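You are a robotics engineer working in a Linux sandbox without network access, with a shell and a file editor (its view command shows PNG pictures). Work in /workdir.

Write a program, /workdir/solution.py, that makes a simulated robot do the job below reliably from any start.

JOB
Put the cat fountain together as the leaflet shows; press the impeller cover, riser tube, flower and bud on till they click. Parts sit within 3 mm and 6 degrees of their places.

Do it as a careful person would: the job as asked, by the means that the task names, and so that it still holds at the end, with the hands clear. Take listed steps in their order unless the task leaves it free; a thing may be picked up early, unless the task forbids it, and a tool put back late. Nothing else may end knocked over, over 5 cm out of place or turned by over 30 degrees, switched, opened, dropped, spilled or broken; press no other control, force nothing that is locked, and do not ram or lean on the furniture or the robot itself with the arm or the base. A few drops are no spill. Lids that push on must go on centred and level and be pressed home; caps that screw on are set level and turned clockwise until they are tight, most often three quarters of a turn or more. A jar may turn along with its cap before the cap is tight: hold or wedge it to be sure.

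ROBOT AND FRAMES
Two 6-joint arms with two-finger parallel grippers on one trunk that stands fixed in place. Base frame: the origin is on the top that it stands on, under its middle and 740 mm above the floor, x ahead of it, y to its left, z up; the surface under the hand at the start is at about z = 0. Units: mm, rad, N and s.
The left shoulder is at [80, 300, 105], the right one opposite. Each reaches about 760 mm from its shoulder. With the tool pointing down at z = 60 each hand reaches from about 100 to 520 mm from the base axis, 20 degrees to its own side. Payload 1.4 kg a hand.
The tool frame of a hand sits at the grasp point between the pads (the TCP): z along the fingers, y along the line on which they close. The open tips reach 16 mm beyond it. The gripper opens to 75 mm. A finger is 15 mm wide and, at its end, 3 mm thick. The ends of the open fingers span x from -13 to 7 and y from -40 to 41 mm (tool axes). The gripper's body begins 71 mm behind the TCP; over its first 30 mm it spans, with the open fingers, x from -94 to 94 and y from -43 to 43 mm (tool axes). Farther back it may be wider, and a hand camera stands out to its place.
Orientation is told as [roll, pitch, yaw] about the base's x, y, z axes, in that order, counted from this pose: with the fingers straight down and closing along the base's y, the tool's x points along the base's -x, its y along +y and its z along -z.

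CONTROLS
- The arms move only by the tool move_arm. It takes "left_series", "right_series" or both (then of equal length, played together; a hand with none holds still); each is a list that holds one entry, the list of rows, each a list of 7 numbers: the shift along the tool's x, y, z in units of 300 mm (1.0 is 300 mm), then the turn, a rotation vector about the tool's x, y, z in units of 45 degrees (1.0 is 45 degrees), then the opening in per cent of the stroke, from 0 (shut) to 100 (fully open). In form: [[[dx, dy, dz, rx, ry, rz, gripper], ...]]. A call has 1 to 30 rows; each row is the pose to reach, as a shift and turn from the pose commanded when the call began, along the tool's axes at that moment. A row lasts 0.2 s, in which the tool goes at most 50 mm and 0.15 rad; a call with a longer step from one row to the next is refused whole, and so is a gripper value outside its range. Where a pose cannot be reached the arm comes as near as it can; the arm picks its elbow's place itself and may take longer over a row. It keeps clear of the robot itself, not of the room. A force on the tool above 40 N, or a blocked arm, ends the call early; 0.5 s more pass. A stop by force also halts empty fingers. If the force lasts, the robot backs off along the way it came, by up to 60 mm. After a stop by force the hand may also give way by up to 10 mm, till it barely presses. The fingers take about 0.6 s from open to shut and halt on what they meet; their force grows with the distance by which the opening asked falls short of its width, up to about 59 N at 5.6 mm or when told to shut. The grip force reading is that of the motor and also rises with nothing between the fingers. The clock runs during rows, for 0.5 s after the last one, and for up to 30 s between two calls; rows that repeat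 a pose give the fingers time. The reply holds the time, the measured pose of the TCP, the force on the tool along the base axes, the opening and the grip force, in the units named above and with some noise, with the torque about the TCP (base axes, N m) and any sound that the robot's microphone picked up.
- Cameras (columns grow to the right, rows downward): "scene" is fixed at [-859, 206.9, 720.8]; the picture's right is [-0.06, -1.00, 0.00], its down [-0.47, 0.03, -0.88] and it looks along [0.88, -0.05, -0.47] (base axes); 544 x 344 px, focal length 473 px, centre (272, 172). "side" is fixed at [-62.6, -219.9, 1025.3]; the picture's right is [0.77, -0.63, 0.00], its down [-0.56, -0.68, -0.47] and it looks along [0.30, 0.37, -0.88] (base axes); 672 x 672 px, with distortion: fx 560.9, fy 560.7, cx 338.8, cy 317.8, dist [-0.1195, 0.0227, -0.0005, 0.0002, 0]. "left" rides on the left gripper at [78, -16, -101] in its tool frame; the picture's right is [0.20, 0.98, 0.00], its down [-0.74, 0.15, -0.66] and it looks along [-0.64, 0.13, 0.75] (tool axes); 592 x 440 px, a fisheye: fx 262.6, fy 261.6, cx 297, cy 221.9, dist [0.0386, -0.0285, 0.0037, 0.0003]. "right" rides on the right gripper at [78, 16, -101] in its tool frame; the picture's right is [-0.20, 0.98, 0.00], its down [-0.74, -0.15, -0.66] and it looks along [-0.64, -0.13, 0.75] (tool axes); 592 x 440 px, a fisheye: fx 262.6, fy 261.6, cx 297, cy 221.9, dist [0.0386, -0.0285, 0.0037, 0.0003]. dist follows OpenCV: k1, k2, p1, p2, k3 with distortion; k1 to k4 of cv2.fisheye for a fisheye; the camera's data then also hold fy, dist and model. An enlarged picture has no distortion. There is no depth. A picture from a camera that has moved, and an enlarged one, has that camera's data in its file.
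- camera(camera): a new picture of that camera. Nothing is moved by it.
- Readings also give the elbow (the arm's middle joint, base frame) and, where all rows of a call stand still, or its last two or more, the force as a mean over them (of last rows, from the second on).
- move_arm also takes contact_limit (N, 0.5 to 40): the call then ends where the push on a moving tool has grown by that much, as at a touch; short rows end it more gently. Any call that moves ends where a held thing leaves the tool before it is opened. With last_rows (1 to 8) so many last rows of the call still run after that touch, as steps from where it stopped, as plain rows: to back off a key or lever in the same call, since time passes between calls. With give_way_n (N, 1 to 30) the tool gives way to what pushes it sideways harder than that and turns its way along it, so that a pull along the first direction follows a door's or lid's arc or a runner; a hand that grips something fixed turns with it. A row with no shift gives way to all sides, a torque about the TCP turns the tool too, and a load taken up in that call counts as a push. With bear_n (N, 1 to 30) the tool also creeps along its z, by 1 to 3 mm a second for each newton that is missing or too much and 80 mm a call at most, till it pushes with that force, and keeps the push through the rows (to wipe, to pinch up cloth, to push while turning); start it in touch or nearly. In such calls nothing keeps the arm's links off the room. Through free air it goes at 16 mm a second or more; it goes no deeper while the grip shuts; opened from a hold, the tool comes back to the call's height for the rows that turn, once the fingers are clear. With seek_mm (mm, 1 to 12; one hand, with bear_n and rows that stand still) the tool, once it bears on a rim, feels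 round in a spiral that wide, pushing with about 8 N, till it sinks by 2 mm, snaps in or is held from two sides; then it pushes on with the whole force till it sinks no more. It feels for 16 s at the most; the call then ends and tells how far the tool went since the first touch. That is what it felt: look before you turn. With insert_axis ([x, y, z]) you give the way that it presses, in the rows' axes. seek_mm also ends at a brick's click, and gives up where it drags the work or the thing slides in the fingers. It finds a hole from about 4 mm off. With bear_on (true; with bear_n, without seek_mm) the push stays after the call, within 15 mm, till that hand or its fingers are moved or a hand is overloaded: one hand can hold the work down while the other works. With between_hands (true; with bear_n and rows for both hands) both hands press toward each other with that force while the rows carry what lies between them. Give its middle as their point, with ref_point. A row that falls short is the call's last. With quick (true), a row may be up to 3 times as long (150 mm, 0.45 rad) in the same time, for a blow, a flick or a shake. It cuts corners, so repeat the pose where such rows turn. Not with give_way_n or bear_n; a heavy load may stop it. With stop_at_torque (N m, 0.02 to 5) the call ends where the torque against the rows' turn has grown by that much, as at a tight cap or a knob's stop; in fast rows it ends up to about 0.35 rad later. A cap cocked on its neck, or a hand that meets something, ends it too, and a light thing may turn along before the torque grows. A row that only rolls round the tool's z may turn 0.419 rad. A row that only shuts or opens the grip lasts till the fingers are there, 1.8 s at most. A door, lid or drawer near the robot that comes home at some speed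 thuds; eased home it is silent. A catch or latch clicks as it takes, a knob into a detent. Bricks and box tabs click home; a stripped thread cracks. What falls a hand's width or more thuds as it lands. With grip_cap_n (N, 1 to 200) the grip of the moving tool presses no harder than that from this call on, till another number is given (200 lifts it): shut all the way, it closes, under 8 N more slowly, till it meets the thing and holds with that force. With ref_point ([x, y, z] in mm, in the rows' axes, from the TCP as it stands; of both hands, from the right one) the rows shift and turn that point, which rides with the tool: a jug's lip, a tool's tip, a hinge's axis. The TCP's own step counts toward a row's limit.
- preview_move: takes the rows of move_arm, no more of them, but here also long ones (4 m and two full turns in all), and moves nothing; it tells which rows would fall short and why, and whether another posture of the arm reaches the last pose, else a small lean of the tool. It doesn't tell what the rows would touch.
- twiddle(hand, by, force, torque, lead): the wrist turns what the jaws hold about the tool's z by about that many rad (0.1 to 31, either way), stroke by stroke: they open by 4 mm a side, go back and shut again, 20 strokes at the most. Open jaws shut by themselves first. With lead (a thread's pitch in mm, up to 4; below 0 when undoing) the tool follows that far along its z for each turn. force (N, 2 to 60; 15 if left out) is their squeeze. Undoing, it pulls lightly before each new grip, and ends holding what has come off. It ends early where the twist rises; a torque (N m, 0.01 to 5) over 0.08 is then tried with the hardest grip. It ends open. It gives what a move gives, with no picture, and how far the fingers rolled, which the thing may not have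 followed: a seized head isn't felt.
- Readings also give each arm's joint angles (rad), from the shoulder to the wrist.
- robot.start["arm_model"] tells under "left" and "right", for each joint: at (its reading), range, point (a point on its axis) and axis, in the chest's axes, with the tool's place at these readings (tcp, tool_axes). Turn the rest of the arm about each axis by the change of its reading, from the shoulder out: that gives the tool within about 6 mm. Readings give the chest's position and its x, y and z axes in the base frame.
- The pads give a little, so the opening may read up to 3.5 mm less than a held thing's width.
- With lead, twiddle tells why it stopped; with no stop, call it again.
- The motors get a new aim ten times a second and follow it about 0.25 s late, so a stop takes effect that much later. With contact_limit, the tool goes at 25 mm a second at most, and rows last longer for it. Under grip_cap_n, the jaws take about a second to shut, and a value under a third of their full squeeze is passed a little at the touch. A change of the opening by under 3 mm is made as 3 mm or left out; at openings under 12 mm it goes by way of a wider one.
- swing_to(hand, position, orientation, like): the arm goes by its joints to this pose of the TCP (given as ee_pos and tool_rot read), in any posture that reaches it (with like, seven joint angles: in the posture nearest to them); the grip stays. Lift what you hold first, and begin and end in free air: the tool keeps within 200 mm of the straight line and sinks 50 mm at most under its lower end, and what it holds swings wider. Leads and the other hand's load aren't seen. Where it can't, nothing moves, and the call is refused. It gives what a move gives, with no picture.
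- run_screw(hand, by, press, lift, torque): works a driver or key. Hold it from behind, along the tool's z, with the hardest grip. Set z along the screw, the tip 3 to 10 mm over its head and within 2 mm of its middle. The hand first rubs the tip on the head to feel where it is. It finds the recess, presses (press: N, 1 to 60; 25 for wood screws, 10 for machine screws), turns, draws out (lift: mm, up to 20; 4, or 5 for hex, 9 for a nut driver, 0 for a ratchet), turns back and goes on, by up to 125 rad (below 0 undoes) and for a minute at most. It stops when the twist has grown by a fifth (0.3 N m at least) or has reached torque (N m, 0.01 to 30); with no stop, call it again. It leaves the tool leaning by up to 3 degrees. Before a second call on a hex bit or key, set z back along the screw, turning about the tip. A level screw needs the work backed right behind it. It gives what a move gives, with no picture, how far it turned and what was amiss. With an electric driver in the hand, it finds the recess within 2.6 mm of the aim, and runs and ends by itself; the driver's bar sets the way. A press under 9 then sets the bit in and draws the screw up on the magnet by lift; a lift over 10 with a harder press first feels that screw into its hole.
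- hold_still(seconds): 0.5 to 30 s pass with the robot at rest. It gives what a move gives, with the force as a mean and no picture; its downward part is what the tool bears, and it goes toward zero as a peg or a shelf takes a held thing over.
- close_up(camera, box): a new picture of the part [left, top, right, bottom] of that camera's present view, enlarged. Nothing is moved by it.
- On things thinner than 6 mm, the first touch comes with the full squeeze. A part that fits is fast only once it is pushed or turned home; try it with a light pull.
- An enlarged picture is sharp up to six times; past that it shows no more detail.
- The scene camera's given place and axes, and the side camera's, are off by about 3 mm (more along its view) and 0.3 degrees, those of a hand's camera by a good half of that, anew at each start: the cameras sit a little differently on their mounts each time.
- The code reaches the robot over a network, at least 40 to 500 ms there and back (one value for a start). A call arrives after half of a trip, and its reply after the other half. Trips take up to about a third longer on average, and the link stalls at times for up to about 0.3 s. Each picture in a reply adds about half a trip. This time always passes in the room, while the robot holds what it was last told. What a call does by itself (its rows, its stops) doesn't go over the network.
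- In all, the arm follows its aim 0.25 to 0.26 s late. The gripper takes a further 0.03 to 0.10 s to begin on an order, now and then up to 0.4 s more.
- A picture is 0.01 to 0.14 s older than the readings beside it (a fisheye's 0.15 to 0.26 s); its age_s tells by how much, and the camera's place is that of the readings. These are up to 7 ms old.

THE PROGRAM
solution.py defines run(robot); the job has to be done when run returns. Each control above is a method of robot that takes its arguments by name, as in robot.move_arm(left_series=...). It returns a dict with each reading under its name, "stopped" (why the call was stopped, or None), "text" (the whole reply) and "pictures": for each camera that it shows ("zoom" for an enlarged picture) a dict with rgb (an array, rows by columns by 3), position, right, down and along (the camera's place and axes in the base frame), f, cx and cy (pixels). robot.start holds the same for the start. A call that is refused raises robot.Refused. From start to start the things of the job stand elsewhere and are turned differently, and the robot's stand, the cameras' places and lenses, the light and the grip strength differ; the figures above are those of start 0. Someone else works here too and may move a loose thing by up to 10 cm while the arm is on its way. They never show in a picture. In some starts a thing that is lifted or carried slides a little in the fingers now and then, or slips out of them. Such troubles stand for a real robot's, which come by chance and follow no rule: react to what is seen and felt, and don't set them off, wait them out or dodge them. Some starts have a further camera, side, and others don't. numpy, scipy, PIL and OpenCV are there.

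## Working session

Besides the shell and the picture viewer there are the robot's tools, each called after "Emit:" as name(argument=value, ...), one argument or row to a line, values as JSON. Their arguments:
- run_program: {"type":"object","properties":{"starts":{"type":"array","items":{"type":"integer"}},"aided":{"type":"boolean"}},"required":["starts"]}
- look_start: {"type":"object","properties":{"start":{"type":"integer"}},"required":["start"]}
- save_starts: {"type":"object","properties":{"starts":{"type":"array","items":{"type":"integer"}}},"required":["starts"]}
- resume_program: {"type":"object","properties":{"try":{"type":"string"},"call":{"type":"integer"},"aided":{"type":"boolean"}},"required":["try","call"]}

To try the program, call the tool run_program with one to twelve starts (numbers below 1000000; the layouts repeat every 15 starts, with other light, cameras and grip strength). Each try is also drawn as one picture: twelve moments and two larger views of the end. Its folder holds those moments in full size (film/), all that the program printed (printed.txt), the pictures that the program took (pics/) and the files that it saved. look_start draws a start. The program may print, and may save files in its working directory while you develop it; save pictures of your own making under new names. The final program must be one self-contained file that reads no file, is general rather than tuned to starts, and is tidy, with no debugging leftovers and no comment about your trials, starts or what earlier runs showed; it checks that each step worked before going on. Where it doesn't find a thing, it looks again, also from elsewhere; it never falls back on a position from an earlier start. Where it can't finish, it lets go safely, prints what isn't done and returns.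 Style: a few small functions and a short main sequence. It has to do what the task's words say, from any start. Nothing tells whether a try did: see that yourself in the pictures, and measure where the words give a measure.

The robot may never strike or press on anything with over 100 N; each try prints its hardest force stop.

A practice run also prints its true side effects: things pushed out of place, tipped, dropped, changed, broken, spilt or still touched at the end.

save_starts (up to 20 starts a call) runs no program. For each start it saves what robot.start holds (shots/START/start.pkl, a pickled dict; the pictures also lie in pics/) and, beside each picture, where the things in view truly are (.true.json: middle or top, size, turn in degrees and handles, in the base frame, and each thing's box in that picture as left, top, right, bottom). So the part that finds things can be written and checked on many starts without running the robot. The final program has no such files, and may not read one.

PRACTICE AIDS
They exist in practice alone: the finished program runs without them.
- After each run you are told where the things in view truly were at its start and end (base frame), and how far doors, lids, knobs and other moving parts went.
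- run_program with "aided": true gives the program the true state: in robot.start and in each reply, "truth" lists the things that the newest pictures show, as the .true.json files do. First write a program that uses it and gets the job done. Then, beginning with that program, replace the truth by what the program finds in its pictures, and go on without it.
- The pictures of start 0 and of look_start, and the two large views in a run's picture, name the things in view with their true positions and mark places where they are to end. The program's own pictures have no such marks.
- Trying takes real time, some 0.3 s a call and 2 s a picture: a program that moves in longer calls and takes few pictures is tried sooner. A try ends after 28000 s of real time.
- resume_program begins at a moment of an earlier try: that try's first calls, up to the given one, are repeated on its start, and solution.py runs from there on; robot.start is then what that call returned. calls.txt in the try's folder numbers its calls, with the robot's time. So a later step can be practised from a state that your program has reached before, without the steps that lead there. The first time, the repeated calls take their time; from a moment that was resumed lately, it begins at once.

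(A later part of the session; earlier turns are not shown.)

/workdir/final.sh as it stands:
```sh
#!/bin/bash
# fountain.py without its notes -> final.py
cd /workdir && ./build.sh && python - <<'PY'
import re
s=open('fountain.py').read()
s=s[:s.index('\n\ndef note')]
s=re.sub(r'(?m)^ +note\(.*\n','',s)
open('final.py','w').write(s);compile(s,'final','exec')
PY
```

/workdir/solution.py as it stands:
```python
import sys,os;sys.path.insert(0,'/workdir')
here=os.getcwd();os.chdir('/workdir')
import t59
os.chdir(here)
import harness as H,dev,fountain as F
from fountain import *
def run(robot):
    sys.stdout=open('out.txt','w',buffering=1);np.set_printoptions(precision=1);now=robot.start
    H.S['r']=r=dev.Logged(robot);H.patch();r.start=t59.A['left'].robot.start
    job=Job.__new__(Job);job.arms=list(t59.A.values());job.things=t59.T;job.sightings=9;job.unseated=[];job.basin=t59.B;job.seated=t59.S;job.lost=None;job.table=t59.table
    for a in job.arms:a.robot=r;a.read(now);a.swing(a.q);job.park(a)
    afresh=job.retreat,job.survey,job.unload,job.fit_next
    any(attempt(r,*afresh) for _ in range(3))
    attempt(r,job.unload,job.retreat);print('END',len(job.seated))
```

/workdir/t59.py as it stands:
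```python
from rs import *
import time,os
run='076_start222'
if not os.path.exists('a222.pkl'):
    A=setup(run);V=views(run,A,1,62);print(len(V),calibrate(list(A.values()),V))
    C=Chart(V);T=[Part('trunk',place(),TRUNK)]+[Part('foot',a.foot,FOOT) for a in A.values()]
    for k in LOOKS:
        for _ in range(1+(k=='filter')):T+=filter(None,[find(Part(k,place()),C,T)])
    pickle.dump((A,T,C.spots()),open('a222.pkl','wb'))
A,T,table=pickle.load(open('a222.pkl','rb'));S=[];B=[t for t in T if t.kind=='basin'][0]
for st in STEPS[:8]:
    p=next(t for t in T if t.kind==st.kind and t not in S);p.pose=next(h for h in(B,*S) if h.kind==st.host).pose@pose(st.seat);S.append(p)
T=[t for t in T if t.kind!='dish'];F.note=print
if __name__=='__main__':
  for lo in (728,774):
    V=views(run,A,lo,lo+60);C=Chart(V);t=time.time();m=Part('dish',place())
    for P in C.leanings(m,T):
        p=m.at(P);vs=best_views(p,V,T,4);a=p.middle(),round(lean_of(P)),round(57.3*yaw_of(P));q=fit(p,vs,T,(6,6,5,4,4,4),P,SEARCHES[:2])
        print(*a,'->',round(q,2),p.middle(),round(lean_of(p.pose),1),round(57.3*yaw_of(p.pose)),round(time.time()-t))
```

```bash
cd /workdir && cp final_076.py solution.py; cut -c1-170 runs/079_start222/out.txt | grep -v 'dip\|sink' | head -40
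```

```text
46   check dish 0.38 4
46   check dish 0.38 4
46   check dish 0.41 4
46 found dish [367.2 123.7  56.9  43.5]
156 == dish left 40.0 [288. 444.]
160   fit dish 0.7 moved [-1.8 -1.   0.3 -0.  -0.  -0.5] err [ 0.3  2.3 -1.2] true [366.0, 123.0, 59.0] 44
162   fit dish 0.67 moved [-0.2  0.4 -0.5 -0.3  0.2  0.2] err [ 0.3  2.4 -1.9] true [366.0, 123.0, 59.0] 44
165 at [-0.   0.1 -0.6]
166 gripped 30.3
172   fit dish 0.7 moved [-1.8  0.1  0.6 -0.2  0.5  0.2] err [ 0.2  1.8 -0.5] true [287.0, 444.0, 44.0] 1
172   fit dish 0.7 moved [-1.8  0.1  0.6 -0.2  0.5  0.2] err [ 0.2  1.8 -0.5] true [287.0, 444.0, 44.0] 1
172 held [-0.1  1.5  0.9  0.4  0.4 -0.1]
190 == dish left 6.0 False
194   fit dish 0.7 moved [-0.2  1.1 -0.7  0.1 -0.2 -6.9] err [ 0.4  2.7 -1.2] true [292.0, 445.0, 13.0] 0
196   fit dish 0.72 moved [ 0.7  0.4 -0.4  0.  -0.3  0. ] err [ 1.1  2.8 -1.6] true [292.0, 445.0, 13.0] 0
200 at [-1.  -0.4 -0.5]
201 gripped 29.2
206   fit dish 0.71 moved [-0.3  1.7  1.  -0.1 -0.1  7.2] err [ 1.4  2.1 -0.5] true [338.0, 124.0, 164.0] 1
206   fit dish 0.68 moved [-0.3  1.4  1.2 -0.2 -0.2  7. ] err [ 1.2  2.  -0.3] true [338.0, 124.0, 164.0] 1
206 held [ 0.6  1.7  0.9  0.6 -0.1  7.1]
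207   fit basin 0.7 moved [ 2.4 -0.7 -2.4  0.   0.1  0. ] err [ 0.6 -0.8 13.4] true [245.0, 76.0, 48.0] 0
208   fit tube 0.88 moved [-1.3  0.7  1.7 -0.  -0.1  0. ] err [ 1.1  1.7 -2.9] true [245.0, 75.0, 85.0] 0
211   slide 0 52.02 [ 0.3 -0.5 39.6] 0.04
212   fit dish 0.71 moved [ 0.   0.   0.1 -0.   0.   0.1] err [1.5 2.2 0.3] true [245.0, 74.0, 139.0] 0
212   fit dish 0.67 moved [ 0.1  0.4 -0.3  0.3 -0.4 -0.1] err [ 1.7  2.3 -0.1] true [245.0, 74.0, 139.0] 0
212 held [0.1 0.  0.1 0.  0.  0.1]
218   slide 0 25.14 [-0.4  1.   7.6] 0.49
219   fit dish 0.72 moved [-0.1  0.1 -0.   0.  -0.   0. ] err [1.9 2.7 0.2] true [244.0, 75.0, 107.0] 1
219   fit dish 0.65 moved [ 0.1  0.5 -0.6  0.4 -0.4 -0. ] err [ 2.3  2.7 -0.4] true [244.0, 75.0, 107.0] 1
219 held [-0.1  0.1 -0.   0.  -0.   0. ]
245   fit dish 0.73 moved [-1.   0.2  2.4  0.1 -0.1  0.3] err [ 1.2  1.7 -1. ] true [245.0, 76.0, 103.0] 0
246 off [-1.   0.2  2.4  0.2  0.   0.3]
END 9
```

```bash
cd /workdir && ./final.sh && cp final.py final_080.py && cp final.py solution.py && grep -n "note\b" solution.py; awk 'length>140' solution.py | wc -l; wc -l solution.py; python -m pyflakes solution.py 2>&1 | head; diff final_076.py final_080.py | grep -c '^[<>]'
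```

```text
0
1649 solution.py
python3.13: No module named pyflakes
73
```

Emit:
run_program(
  starts=[223,224,225,226,227,228,229,230,231,232,233,234],
)

```text
start 223: the program ran to its end; ended at 1098 s after 829 calls; force stops 0; side effects: none; picture: runs/080_start223/film.png
truly, at the start (base frame, mm): fountain basin middle [218.0, 212.0, 48.0], turned 179.0 degrees; fountain pump middle [375.0, 491.0, 22.0], turned 77.0 degrees; pump impeller middle [389.0, 328.0, 14.0], turned 160.0 degrees; sponge sleeve middle [391.0, 609.0, 12.0], turned 39.0 degrees; filter deck middle [189.0, 493.0, 11.0], turned 129.0 degrees; carbon filter middle [648.0, 14.0, 8.0], turned -148.0 degrees; carbon filter middle [600.0, -70.0, 8.0], turned -162.0 degrees; drinking dish middle [182.0, -1.0, 13.0], turned -85.0 degrees; impeller cover middle [419.0, 681.0, 11.0], turned -148.0 degrees; riser tube middle [369.0, 48.0, 53.0], turned -98.0 degrees; flower spout middle [287.0, 698.0, 15.0], turned 23.0 degrees; flower bud middle [425.0, -92.0, 9.0], turned -74.0 degrees; leaflet middle [608.0, 352.0, 133.0], turned -85.0 degrees; drying stand middle [374.0, 80.0, 12.0], turned -98.0 degrees
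truly, at the end (base frame, mm): fountain basin middle [218.0, 212.0, 48.0], turned 179.0 degrees; fountain pump middle [239.0, 212.0, 30.0], turned 178.0 degrees; pump impeller middle [254.0, 212.0, 41.0], turned 74.0 degrees; filter deck middle [217.0, 213.0, 77.0], turned -2.0 degrees; carbon filter middle [270.0, 211.0, 78.0], turned -74.0 degrees; carbon filter middle [162.0, 215.0, 78.0], turned -29.0 degrees; drinking dish middle [218.0, 213.0, 103.0], turned -1.0 degrees; impeller cover middle [254.0, 212.0, 49.0], turned 176.0 degrees; riser tube middle [218.0, 213.0, 85.0], turned -39.0 degrees; flower spout middle [218.0, 213.0, 135.0], turned -69.0 degrees; flower bud middle [218.0, 213.0, 151.0], turned -1.0 degrees; leaflet middle [608.0, 352.0, 133.0], turned -85.0 degrees; drying stand middle [374.0, 80.0, 12.0], turned -98.0 degrees

start 224: the program ran to its end; ended at 1050 s after 817 calls; force stops 0; side effects: none; picture: runs/080_start224/film.png
truly, at the start (base frame, mm): fountain basin middle [423.0, 232.0, 48.0], turned 47.0 degrees; fountain pump middle [608.0, 254.0, 22.0], turned 52.0 degrees; pump impeller middle [419.0, -102.0, 14.0], turned 82.0 degrees; sponge sleeve middle [727.0, 289.0, 12.0], turned -167.0 degrees; filter deck middle [477.0, 519.0, 11.0], turned -171.0 degrees; carbon filter middle [155.0, -137.0, 8.0], turned -175.0 degrees; carbon filter middle [397.0, -247.0, 8.0], turned -1.0 degrees; drinking dish middle [244.0, 56.0, 13.0], turned -120.0 degrees; impeller cover middle [497.0, 95.0, 11.0], turned 87.0 degrees; riser tube middle [337.0, -78.0, 53.0], turned -123.0 degrees; flower spout middle [749.0, 479.0, 15.0], turned 50.0 degrees; flower bud middle [108.0, 122.0, 9.0], turned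 -136.0 degrees; drying stand middle [355.0, -51.0, 12.0], turned -123.0 degrees; leaflet middle [689.0, 3.0, 133.0], turned -132.0 degrees
truly, at the end (base frame, mm): fountain basin middle [423.0, 232.0, 48.0], turned 47.0 degrees; fountain pump middle [407.0, 216.0, 30.0], turned 47.0 degrees; pump impeller middle [397.0, 206.0, 41.0], turned 32.0 degrees; sponge sleeve middle [397.0, 206.0, 50.0], turned -100.0 degrees; filter deck middle [421.0, 232.0, 77.0], turned -133.0 degrees; carbon filter middle [384.0, 192.0, 78.0], turned -7.0 degrees; carbon filter middle [457.0, 271.0, 78.0], turned 167.0 degrees; drinking dish middle [422.0, 232.0, 103.0], turned -132.0 degrees; impeller cover middle [397.0, 205.0, 49.0], turned -103.0 degrees; riser tube middle [422.0, 232.0, 85.0], turned -77.0 degrees; flower spout middle [422.0, 232.0, 135.0], turned 27.0 degrees; flower bud middle [422.0, 232.0, 151.0], turned -101.0 degrees; drying stand middle [356.0, -53.0, 12.0], turned -121.0 degrees

start 225: the program ran to its end; ended at 2000 s after 1243 calls; force stops 0; side effects: none; picture: runs/080_start225/film.png
truly, at the start (base frame, mm): fountain basin middle [325.0, 162.0, 48.0], turned 81.0 degrees; fountain pump middle [599.0, 182.0, 22.0], turned -67.0 degrees; pump impeller middle [403.0, 12.0, 14.0], turned 173.0 degrees; sponge sleeve middle [678.0, 407.0, 12.0], turned -2.0 degrees; filter deck middle [503.0, 331.0, 11.0], turned -130.0 degrees; carbon filter middle [205.0, -207.0, 8.0], turned 1.0 degrees; carbon filter middle [-3.0, -149.0, 8.0], turned 156.0 degrees; drinking dish middle [141.0, -64.0, 13.0], turned -135.0 degrees; impeller cover middle [496.0, 84.0, 11.0], turned -98.0 degrees; riser tube middle [273.0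, -149.0, 53.0], turned -123.0 degrees; flower spout middle [763.0, 460.0, 15.0], turned -174.0 degrees; flower bud middle [217.0, -287.0, 9.0], turned -126.0 degrees; drying stand middle [290.0, -122.0, 12.0], turned -123.0 degrees; leaflet middle [652.0, -2.0, 133.0], turned -143.0 degrees
truly, at the end (base frame, mm): fountain basin middle [325.0, 162.0, 48.0], turned 81.0 degrees; fountain pump middle [321.0, 142.0, 30.0], turned 80.0 degrees; pump impeller middle [318.0, 127.0, 41.0], turned 68.0 degrees; sponge sleeve middle [319.0, 127.0, 50.0], turned 59.0 degrees; filter deck middle [324.0, 162.0, 77.0], turned 81.0 degrees; carbon filter middle [315.0, 108.0, 78.0], turned 69.0 degrees; carbon filter middle [331.0, 216.0, 78.0], turned 160.0 degrees; drinking dish middle [324.0, 162.0, 103.0], turned -99.0 degrees; impeller cover middle [319.0, 127.0, 49.0], turned 133.0 degrees; riser tube middle [325.0, 163.0, 85.0], turned -92.0 degrees; flower spout middle [325.0, 163.0, 135.0], turned 148.0 degrees; flower bud middle [325.0, 163.0, 151.0], turned 14.0 degrees; drying stand middle [292.0, -123.0, 12.0], turned -122.0 degrees
Setback: the pump slipped out of the fingers
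Setback: the impeller is not where it was
Setback: the left arm does not reach

start 226: the program ran to its end; ended at 1163 s after 773 calls; force stops 0; side effects: none; picture: runs/080_start226/film.png
truly, at the start (base frame, mm): fountain basin middle [314.0, 285.0, 48.0], turned 146.0 degrees; fountain pump middle [552.0, 226.0, 22.0], turned 173.0 degrees; pump impeller middle [87.0, -39.0, 14.0], turned -170.0 degrees; sponge sleeve middle [565.0, 337.0, 12.0], turned -45.0 degrees; filter deck middle [582.0, 535.0, 11.0], turned -145.0 degrees; carbon filter middle [323.0, -210.0, 8.0], turned 81.0 degrees; carbon filter middle [169.0, -203.0, 8.0], turned 122.0 degrees; drinking dish middle [194.0, 95.0, 13.0], turned -146.0 degrees; impeller cover middle [672.0, 436.0, 11.0], turned 4.0 degrees; riser tube middle [347.0, 36.0, 53.0], turned -137.0 degrees; flower spout middle [667.0, 331.0, 15.0], turned 114.0 degrees; flower bud middle [46.0, -127.0, 9.0], turned -147.0 degrees; drying stand middle [370.0, 58.0, 12.0], turned -137.0 degrees; leaflet middle [616.0, 40.0, 133.0], turned -132.0 degrees
truly, at the end (base frame, mm): fountain basin middle [314.0, 284.0, 48.0], turned 146.0 degrees; fountain pump middle [331.0, 273.0, 30.0], turned 146.0 degrees; pump impeller middle [343.0, 264.0, 41.0], turned -125.0 degrees; sponge sleeve middle [343.0, 265.0, 50.0], turned -72.0 degrees; filter deck middle [313.0, 285.0, 77.0], turned 146.0 degrees; carbon filter middle [357.0, 255.0, 78.0], turned 107.0 degrees; carbon filter middle [268.0, 315.0, 78.0], turned -138.0 degrees; drinking dish middle [314.0, 284.0, 103.0], turned -34.0 degrees; riser tube middle [314.0, 284.0, 85.0], turned -21.0 degrees; flower spout middle [314.0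, 284.0, 135.0], turned 76.0 degrees; flower bud middle [314.0, 284.0, 151.0], turned 84.0 degrees; drying stand middle [372.0, 57.0, 12.0], turned -135.0 degrees

start 227: the program ran to its end; ended at 1155 s after 758 calls; force stops 0; side effects: none; picture: runs/080_start227/film.png
truly, at the start (base frame, mm): fountain basin middle [306.0, 280.0, 48.0], turned 172.0 degrees; fountain pump middle [395.0, 437.0, 22.0], turned -47.0 degrees; pump impeller middle [578.0, -160.0, 14.0], turned 124.0 degrees; sponge sleeve middle [200.0, 621.0, 12.0], turned -177.0 degrees; filter deck middle [246.0, 467.0, 11.0], turned -180.0 degrees; carbon filter middle [295.0, -135.0, 8.0], turned 170.0 degrees; carbon filter middle [330.0, -239.0, 8.0], turned 143.0 degrees; drinking dish middle [208.0, 28.0, 13.0], turned -68.0 degrees; impeller cover middle [316.0, 573.0, 11.0], turned -91.0 degrees; riser tube middle [494.0, 13.0, 53.0], turned -58.0 degrees; flower spout middle [412.0, 748.0, 15.0], turned 9.0 degrees; flower bud middle [500.0, -91.0, 9.0], turned 78.0 degrees; leaflet middle [601.0, 358.0, 133.0], turned -87.0 degrees; drying stand middle [477.0, 40.0, 12.0], turned -58.0 degrees
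truly, at the end (base frame, mm): fountain basin middle [306.0, 280.0, 48.0], turned 172.0 degrees; fountain pump middle [326.0, 276.0, 30.0], turned 172.0 degrees; pump impeller middle [340.0, 274.0, 41.0], turned -69.0 degrees; sponge sleeve middle [341.0, 274.0, 50.0], turned 123.0 degrees; filter deck middle [305.0, 279.0, 77.0], turned 171.0 degrees; carbon filter middle [357.0, 270.0, 78.0], turned -139.0 degrees; carbon filter middle [250.0, 286.0, 78.0], turned -150.0 degrees; drinking dish middle [306.0, 279.0, 103.0], turned -9.0 degrees; impeller cover middle [341.0, 274.0, 49.0], turned -141.0 degrees; riser tube middle [305.0, 279.0, 85.0], turned -31.0 degrees; flower spout middle [305.0, 279.0, 135.0], turned -47.0 degrees; flower bud middle [305.0, 279.0, 151.0], turned 143.0 degrees; leaflet middle [601.0, 358.0, 133.0], turned -87.0 degrees

start 228: the program ran to its end; ended at 926 s after 659 calls; force stops 0; side effects: none; picture: runs/080_start228/film.png
truly, at the start (base frame, mm): fountain basin middle [231.0, 143.0, 48.0], turned -1.0 degrees; fountain pump middle [429.0, 106.0, 22.0], turned 95.0 degrees; pump impeller middle [422.0, 211.0, 14.0], turned 131.0 degrees; sponge sleeve middle [343.0, 558.0, 12.0], turned -5.0 degrees; filter deck middle [300.0, 386.0, 11.0], turned -86.0 degrees; carbon filter middle [527.0, -46.0, 8.0], turned -74.0 degrees; carbon filter middle [509.0, -184.0, 8.0], turned -79.0 degrees; drinking dish middle [256.0, -113.0, 13.0], turned -100.0 degrees; impeller cover middle [176.0, 279.0, 11.0], turned 29.0 degrees; riser tube middle [411.0, -107.0, 53.0], turned -96.0 degrees; flower spout middle [173.0, 593.0, 15.0], turned 30.0 degrees; flower bud middle [498.0, -328.0, 9.0],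 turned -49.0 degrees; leaflet middle [609.0, 269.0, 133.0], turned -92.0 degrees; drying stand middle [414.0, -75.0, 12.0], turned -96.0 degrees
truly, at the end (base frame, mm): fountain basin middle [231.0, 143.0, 48.0], turned -1.0 degrees; fountain pump middle [211.0, 143.0, 30.0], turned -1.0 degrees; pump impeller middle [197.0, 143.0, 41.0], turned -168.0 degrees; filter deck middle [232.0, 142.0, 77.0], turned 179.0 degrees; carbon filter middle [285.0, 142.0, 78.0], turned -90.0 degrees; carbon filter middle [177.0, 143.0, 78.0], turned -81.0 degrees; drinking dish middle [233.0, 143.0, 103.0], turned -1.0 degrees; impeller cover middle [196.0, 143.0, 49.0], turned -16.0 degrees; riser tube middle [232.0, 143.0, 85.0], turned -101.0 degrees; flower spout middle [232.0, 143.0, 135.0], turned -84.0 degrees; flower bud middle [232.0, 143.0, 151.0], turned 23.0 degrees; leaflet middle [609.0, 269.0, 133.0], turned -92.0 degrees; drying stand middle [416.0, -74.0, 12.0], turned -95.0 degrees

start 229: the program ran to its end; ended at 1198 s after 846 calls; force stops 0; side effects: none; picture: runs/080_start229/film.png
truly, at the start (base frame, mm): fountain basin middle [315.0, 275.0, 48.0], turned -29.0 degrees; fountain pump middle [485.0, 234.0, 22.0], turned -90.0 degrees; pump impeller middle [217.0, -167.0, 14.0], turned 62.0 degrees; sponge sleeve middle [505.0, 670.0, 12.0], turned 23.0 degrees; filter deck middle [203.0, 564.0, 11.0], turned 6.0 degrees; carbon filter middle [509.0, -58.0, 8.0], turned -160.0 degrees; carbon filter middle [484.0, -167.0, 8.0], turned -48.0 degrees; drinking dish middle [292.0, -6.0, 13.0], turned -88.0 degrees; impeller cover middle [406.0, 541.0, 11.0], turned -145.0 degrees; riser tube middle [462.0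, 70.0, 53.0], turned -95.0 degrees; flower spout middle [407.0, 646.0, 15.0], turned -112.0 degrees; flower bud middle [268.0, -247.0, 9.0], turned -172.0 degrees; drying stand middle [465.0, 102.0, 12.0], turned -95.0 degrees; leaflet middle [687.0, 346.0, 133.0], turned -96.0 degrees
truly, at the end (base frame, mm): fountain basin middle [315.0, 275.0, 48.0], turned -29.0 degrees; fountain pump middle [296.0, 285.0, 30.0], turned -29.0 degrees; pump impeller middle [283.0, 292.0, 41.0], turned -13.0 degrees; sponge sleeve middle [283.0, 291.0, 50.0], turned -97.0 degrees; filter deck middle [315.0, 275.0, 77.0], turned -29.0 degrees; carbon filter middle [362.0, 249.0, 78.0], turned -84.0 degrees; carbon filter middle [266.0, 301.0, 78.0], turned -3.0 degrees; drinking dish middle [315.0, 275.0, 103.0], turned -28.0 degrees; impeller cover middle [283.0, 292.0, 49.0], turned 120.0 degrees; riser tube middle [315.0, 275.0, 85.0], turned -65.0 degrees; flower spout middle [315.0, 275.0, 135.0], turned -158.0 degrees; flower bud middle [315.0, 275.0, 151.0], turned -82.0 degrees
Setback: the cover is not where it was

start 230: the program ran to its end; ended at 1434 s after 1017 calls; force stops 0; side effects: none; picture: runs/080_start230/film.png
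truly, at the start (base frame, mm): fountain basin middle [214.0, 209.0, 48.0], turned -98.0 degrees; fountain pump middle [460.0, 369.0, 22.0], turned 25.0 degrees; pump impeller middle [382.0, 245.0, 14.0], turned 31.0 degrees; sponge sleeve middle [403.0, 685.0, 12.0], turned 78.0 degrees; filter deck middle [308.0, 443.0, 11.0], turned -97.0 degrees; carbon filter middle [408.0, -161.0, 8.0], turned -43.0 degrees; carbon filter middle [360.0, -275.0, 8.0], turned -1.0 degrees; drinking dish middle [164.0, -12.0, 13.0], turned -10.0 degrees; impeller cover middle [413.0, 297.0, 11.0], turned -152.0 degrees; riser tube middle [416.0, 3.0, 53.0], turned -75.0 degrees; flower spout middle [298.0, 592.0, 15.0], turned -20.0 degrees; flower bud middle [334.0, -159.0, 9.0], turned 126.0 degrees; leaflet middle [628.0, 274.0, 133.0], turned -93.0 degrees; drying stand middle [408.0, 34.0, 12.0], turned -75.0 degrees
truly, at the end (base frame, mm): fountain basin middle [214.0, 209.0, 48.0], turned -98.0 degrees; fountain pump middle [216.0, 230.0, 30.0], turned -99.0 degrees; sponge sleeve middle [218.0, 244.0, 50.0], turned 68.0 degrees; filter deck middle [213.0, 209.0, 77.0], turned -98.0 degrees; carbon filter middle [219.0, 263.0, 78.0], turned -95.0 degrees; carbon filter middle [205.0, 155.0, 78.0], turned 66.0 degrees; drinking dish middle [213.0, 209.0, 103.0], turned 82.0 degrees; impeller cover middle [218.0, 245.0, 49.0], turned 82.0 degrees; riser tube middle [213.0, 209.0, 85.0], turned -49.0 degrees; flower spout middle [213.0, 209.0, 135.0], turned -118.0 degrees; flower bud middle [213.0, 209.0, 151.0], turned 136.0 degrees; leaflet middle [628.0, 274.0, 133.0], turned -93.0 degrees
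Setback: the pump is not where it was
Setback: the sleeve does not sit in its place

start 231: the program ran to its end; ended at 1055 s after 726 calls; force stops 0; side effects: none; picture: runs/080_start231/film.png
truly, at the start (base frame, mm): fountain basin middle [298.0, 79.0, 48.0], turned -118.0 degrees; fountain pump middle [479.0, 201.0, 22.0], turned 126.0 degrees; pump impeller middle [476.0, 35.0, 14.0], turned -68.0 degrees; sponge sleeve middle [436.0, 378.0, 12.0], turned 93.0 degrees; filter deck middle [280.0, 313.0, 11.0], turned 9.0 degrees; carbon filter middle [278.0, -413.0, 8.0], turned 22.0 degrees; carbon filter middle [517.0, -301.0, 8.0], turned -13.0 degrees; drinking dish middle [319.0, -167.0, 13.0], turned -86.0 degrees; impeller cover middle [464.0, 297.0, 11.0], turned -162.0 degrees; riser tube middle [483.0, -175.0, 53.0], turned -90.0 degrees; flower spout middle [333.0, 524.0, 15.0], turned -92.0 degrees; flower bud middle [246.0, -307.0, 9.0], turned 97.0 degrees; drying stand middle [483.0, -143.0, 12.0], turned -90.0 degrees; leaflet middle [675.0, 41.0, 133.0], turned -100.0 degrees
truly, at the end (base frame, mm): fountain basin middle [298.0, 79.0, 48.0], turned -118.0 degrees; fountain pump middle [309.0, 97.0, 30.0], turned -118.0 degrees; pump impeller middle [316.0, 110.0, 41.0], turned 89.0 degrees; sponge sleeve middle [316.0, 110.0, 50.0], turned -34.0 degrees; filter deck middle [299.0, 78.0, 77.0], turned -118.0 degrees; carbon filter middle [324.0, 125.0, 78.0], turned 114.0 degrees; carbon filter middle [273.0, 29.0, 78.0], turned 94.0 degrees; drinking dish middle [299.0, 79.0, 103.0], turned -118.0 degrees; impeller cover middle [316.0, 110.0, 49.0], turned 132.0 degrees; riser tube middle [299.0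, 79.0, 85.0], turned -47.0 degrees; flower spout middle [299.0, 79.0, 135.0], turned -170.0 degrees; flower bud middle [299.0, 79.0, 151.0], turned -153.0 degrees; drying stand middle [485.0, -144.0, 12.0], turned -89.0 degrees

start 232: the program ran to its end; ended at 1389 s after 850 calls; force stops 0; side effects: none; picture: runs/080_start232/film.png
truly, at the start (base frame, mm): fountain basin middle [328.0, -218.0, 48.0], turned 26.0 degrees; fountain pump middle [510.0, -12.0, 22.0], turned -155.0 degrees; pump impeller middle [500.0, -221.0, 14.0], turned 151.0 degrees; sponge sleeve middle [319.0, 238.0, 12.0], turned 58.0 degrees; filter deck middle [189.0, 30.0, 11.0], turned 153.0 degrees; carbon filter middle [585.0, -669.0, 8.0], turned -15.0 degrees; carbon filter middle [525.0, -334.0, 8.0], turned 152.0 degrees; drinking dish middle [212.0, -467.0, 13.0], turned 77.0 degrees; impeller cover middle [372.0, 43.0, 11.0], turned -140.0 degrees; riser tube middle [456.0, -486.0, 53.0], turned -52.0 degrees; flower spout middle [588.0, 147.0, 15.0], turned 129.0 degrees; flower bud middle [422.0, -641.0, 9.0], turned -5.0 degrees; drying stand middle [437.0, -460.0, 12.0], turned -52.0 degrees
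truly, at the end (base frame, mm): fountain basin middle [328.0, -218.0, 48.0], turned 26.0 degrees; fountain pump middle [309.0, -229.0, 30.0], turned 26.0 degrees; pump impeller middle [296.0, -235.0, 41.0], turned -114.0 degrees; sponge sleeve middle [296.0, -235.0, 50.0], turned 85.0 degrees; filter deck middle [328.0, -219.0, 77.0], turned 26.0 degrees; carbon filter middle [375.0, -196.0, 78.0], turned 56.0 degrees; carbon filter middle [278.0, -243.0, 78.0], turned -108.0 degrees; drinking dish middle [328.0, -219.0, 103.0], turned -153.0 degrees; impeller cover middle [295.0, -235.0, 49.0], turned -48.0 degrees; riser tube middle [328.0, -219.0, 85.0], turned 19.0 degrees; flower spout middle [328.0, -219.0, 135.0], turned 49.0 degrees; flower bud middle [328.0, -219.0, 151.0], turned 51.0 degrees; drying stand middle [439.0, -461.0, 12.0], turned -52.0 degrees
Setback: the cover is not where it was
Setback: the dish slipped out of the fingers

start 233: the program ran to its end; ended at 2028 s after 1279 calls; force stops 0; side effects: none; picture: runs/080_start233/film.png
truly, at the start (base frame, mm): fountain basin middle [385.0, 182.0, 48.0], turned -139.0 degrees; fountain pump middle [612.0, 215.0, 22.0], turned -29.0 degrees; pump impeller middle [597.0, 145.0, 14.0], turned -48.0 degrees; sponge sleeve middle [757.0, 545.0, 12.0], turned -78.0 degrees; filter deck middle [475.0, 426.0, 11.0], turned -13.0 degrees; carbon filter middle [190.0, -246.0, 8.0], turned 149.0 degrees; carbon filter middle [19.0, -167.0, 8.0], turned -153.0 degrees; drinking dish middle [167.0, 64.0, 13.0], turned -140.0 degrees; impeller cover middle [488.0, 71.0, 11.0], turned 22.0 degrees; riser tube middle [280.0, -81.0, 53.0], turned -132.0 degrees; flower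 spout middle [617.0, 502.0, 15.0], turned 131.0 degrees; flower bud middle [538.0, 22.0, 9.0], turned 156.0 degrees; drying stand middle [302.0, -58.0, 12.0], turned -132.0 degrees; leaflet middle [745.0, 29.0, 133.0], turned -136.0 degrees
truly, at the end (base frame, mm): fountain basin middle [385.0, 182.0, 48.0], turned -139.0 degrees; fountain pump middle [399.0, 195.0, 30.0], turned -139.0 degrees; pump impeller middle [410.0, 205.0, 41.0], turned 175.0 degrees; sponge sleeve middle [411.0, 206.0, 50.0], turned -61.0 degrees; filter deck middle [384.0, 182.0, 77.0], turned 41.0 degrees; carbon filter middle [343.0, 147.0, 78.0], turned 26.0 degrees; carbon filter middle [424.0, 217.0, 78.0], turned -81.0 degrees; drinking dish middle [384.0, 181.0, 103.0], turned -140.0 degrees; impeller cover middle [411.0, 205.0, 49.0], turned 48.0 degrees; riser tube middle [383.0, 182.0, 85.0], turned -88.0 degrees; flower spout middle [383.0, 182.0, 135.0], turned -1.0 degrees; flower bud middle [383.0, 182.0, 151.0], turned 148.0 degrees; drying stand middle [303.0, -59.0, 12.0], turned -131.0 degrees
Setback: the right hand is held up by something
Setback: the right hand is held up by something
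Setback: the left arm does not reach

start 234: the program ran to its end; ended at 1324 s after 1102 calls; force stops 0; side effects: none; picture: runs/080_start234/film.png
truly, at the start (base frame, mm): fountain basin middle [333.0, 74.0, 48.0], turned -39.0 degrees; fountain pump middle [233.0, 213.0, 22.0], turned 61.0 degrees; pump impeller middle [399.0, -83.0, 14.0], turned 61.0 degrees; sponge sleeve middle [597.0, 260.0, 12.0], turned -38.0 degrees; filter deck middle [352.0, 360.0, 11.0], turned -6.0 degrees; carbon filter middle [195.0, -276.0, 8.0], turned 64.0 degrees; carbon filter middle [14.0, -165.0, 8.0], turned -19.0 degrees; drinking dish middle [154.0, -46.0, 13.0], turned -130.0 degrees; impeller cover middle [460.0, 118.0, 11.0], turned -38.0 degrees; riser tube middle [251.0, -143.0, 53.0], turned -127.0 degrees; flower spout middle [729.0, 285.0, 15.0], turned -34.0 degrees; flower bud middle [133.0, -343.0, 9.0], turned -118.0 degrees; drying stand middle [270.0, -117.0, 12.0], turned -127.0 degrees; leaflet middle [572.0, -107.0, 133.0], turned -133.0 degrees
truly, at the end (base frame, mm): fountain basin middle [333.0, 74.0, 48.0], turned -39.0 degrees; fountain pump middle [316.0, 86.0, 30.0], turned -38.0 degrees; pump impeller middle [305.0, 96.0, 41.0], turned 85.0 degrees; sponge sleeve middle [304.0, 95.0, 50.0], turned -114.0 degrees; filter deck middle [332.0, 74.0, 77.0], turned -38.0 degrees; carbon filter middle [289.0, 108.0, 78.0], turned -177.0 degrees; drinking dish middle [333.0, 74.0, 103.0], turned -38.0 degrees; riser tube middle [333.0, 73.0, 85.0], turned -179.0 degrees; flower spout middle [333.0, 73.0, 135.0], turned -77.0 degrees; flower bud middle [333.0, 73.0, 151.0], turned 173.0 degrees; drying stand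 middle [271.0, -117.0, 12.0], turned -126.0 degrees
Setback: stopped in row 22 (left hand): the held thing left the tool; the commanded pose is now the measured one
Setback: the flower is not where it was
```

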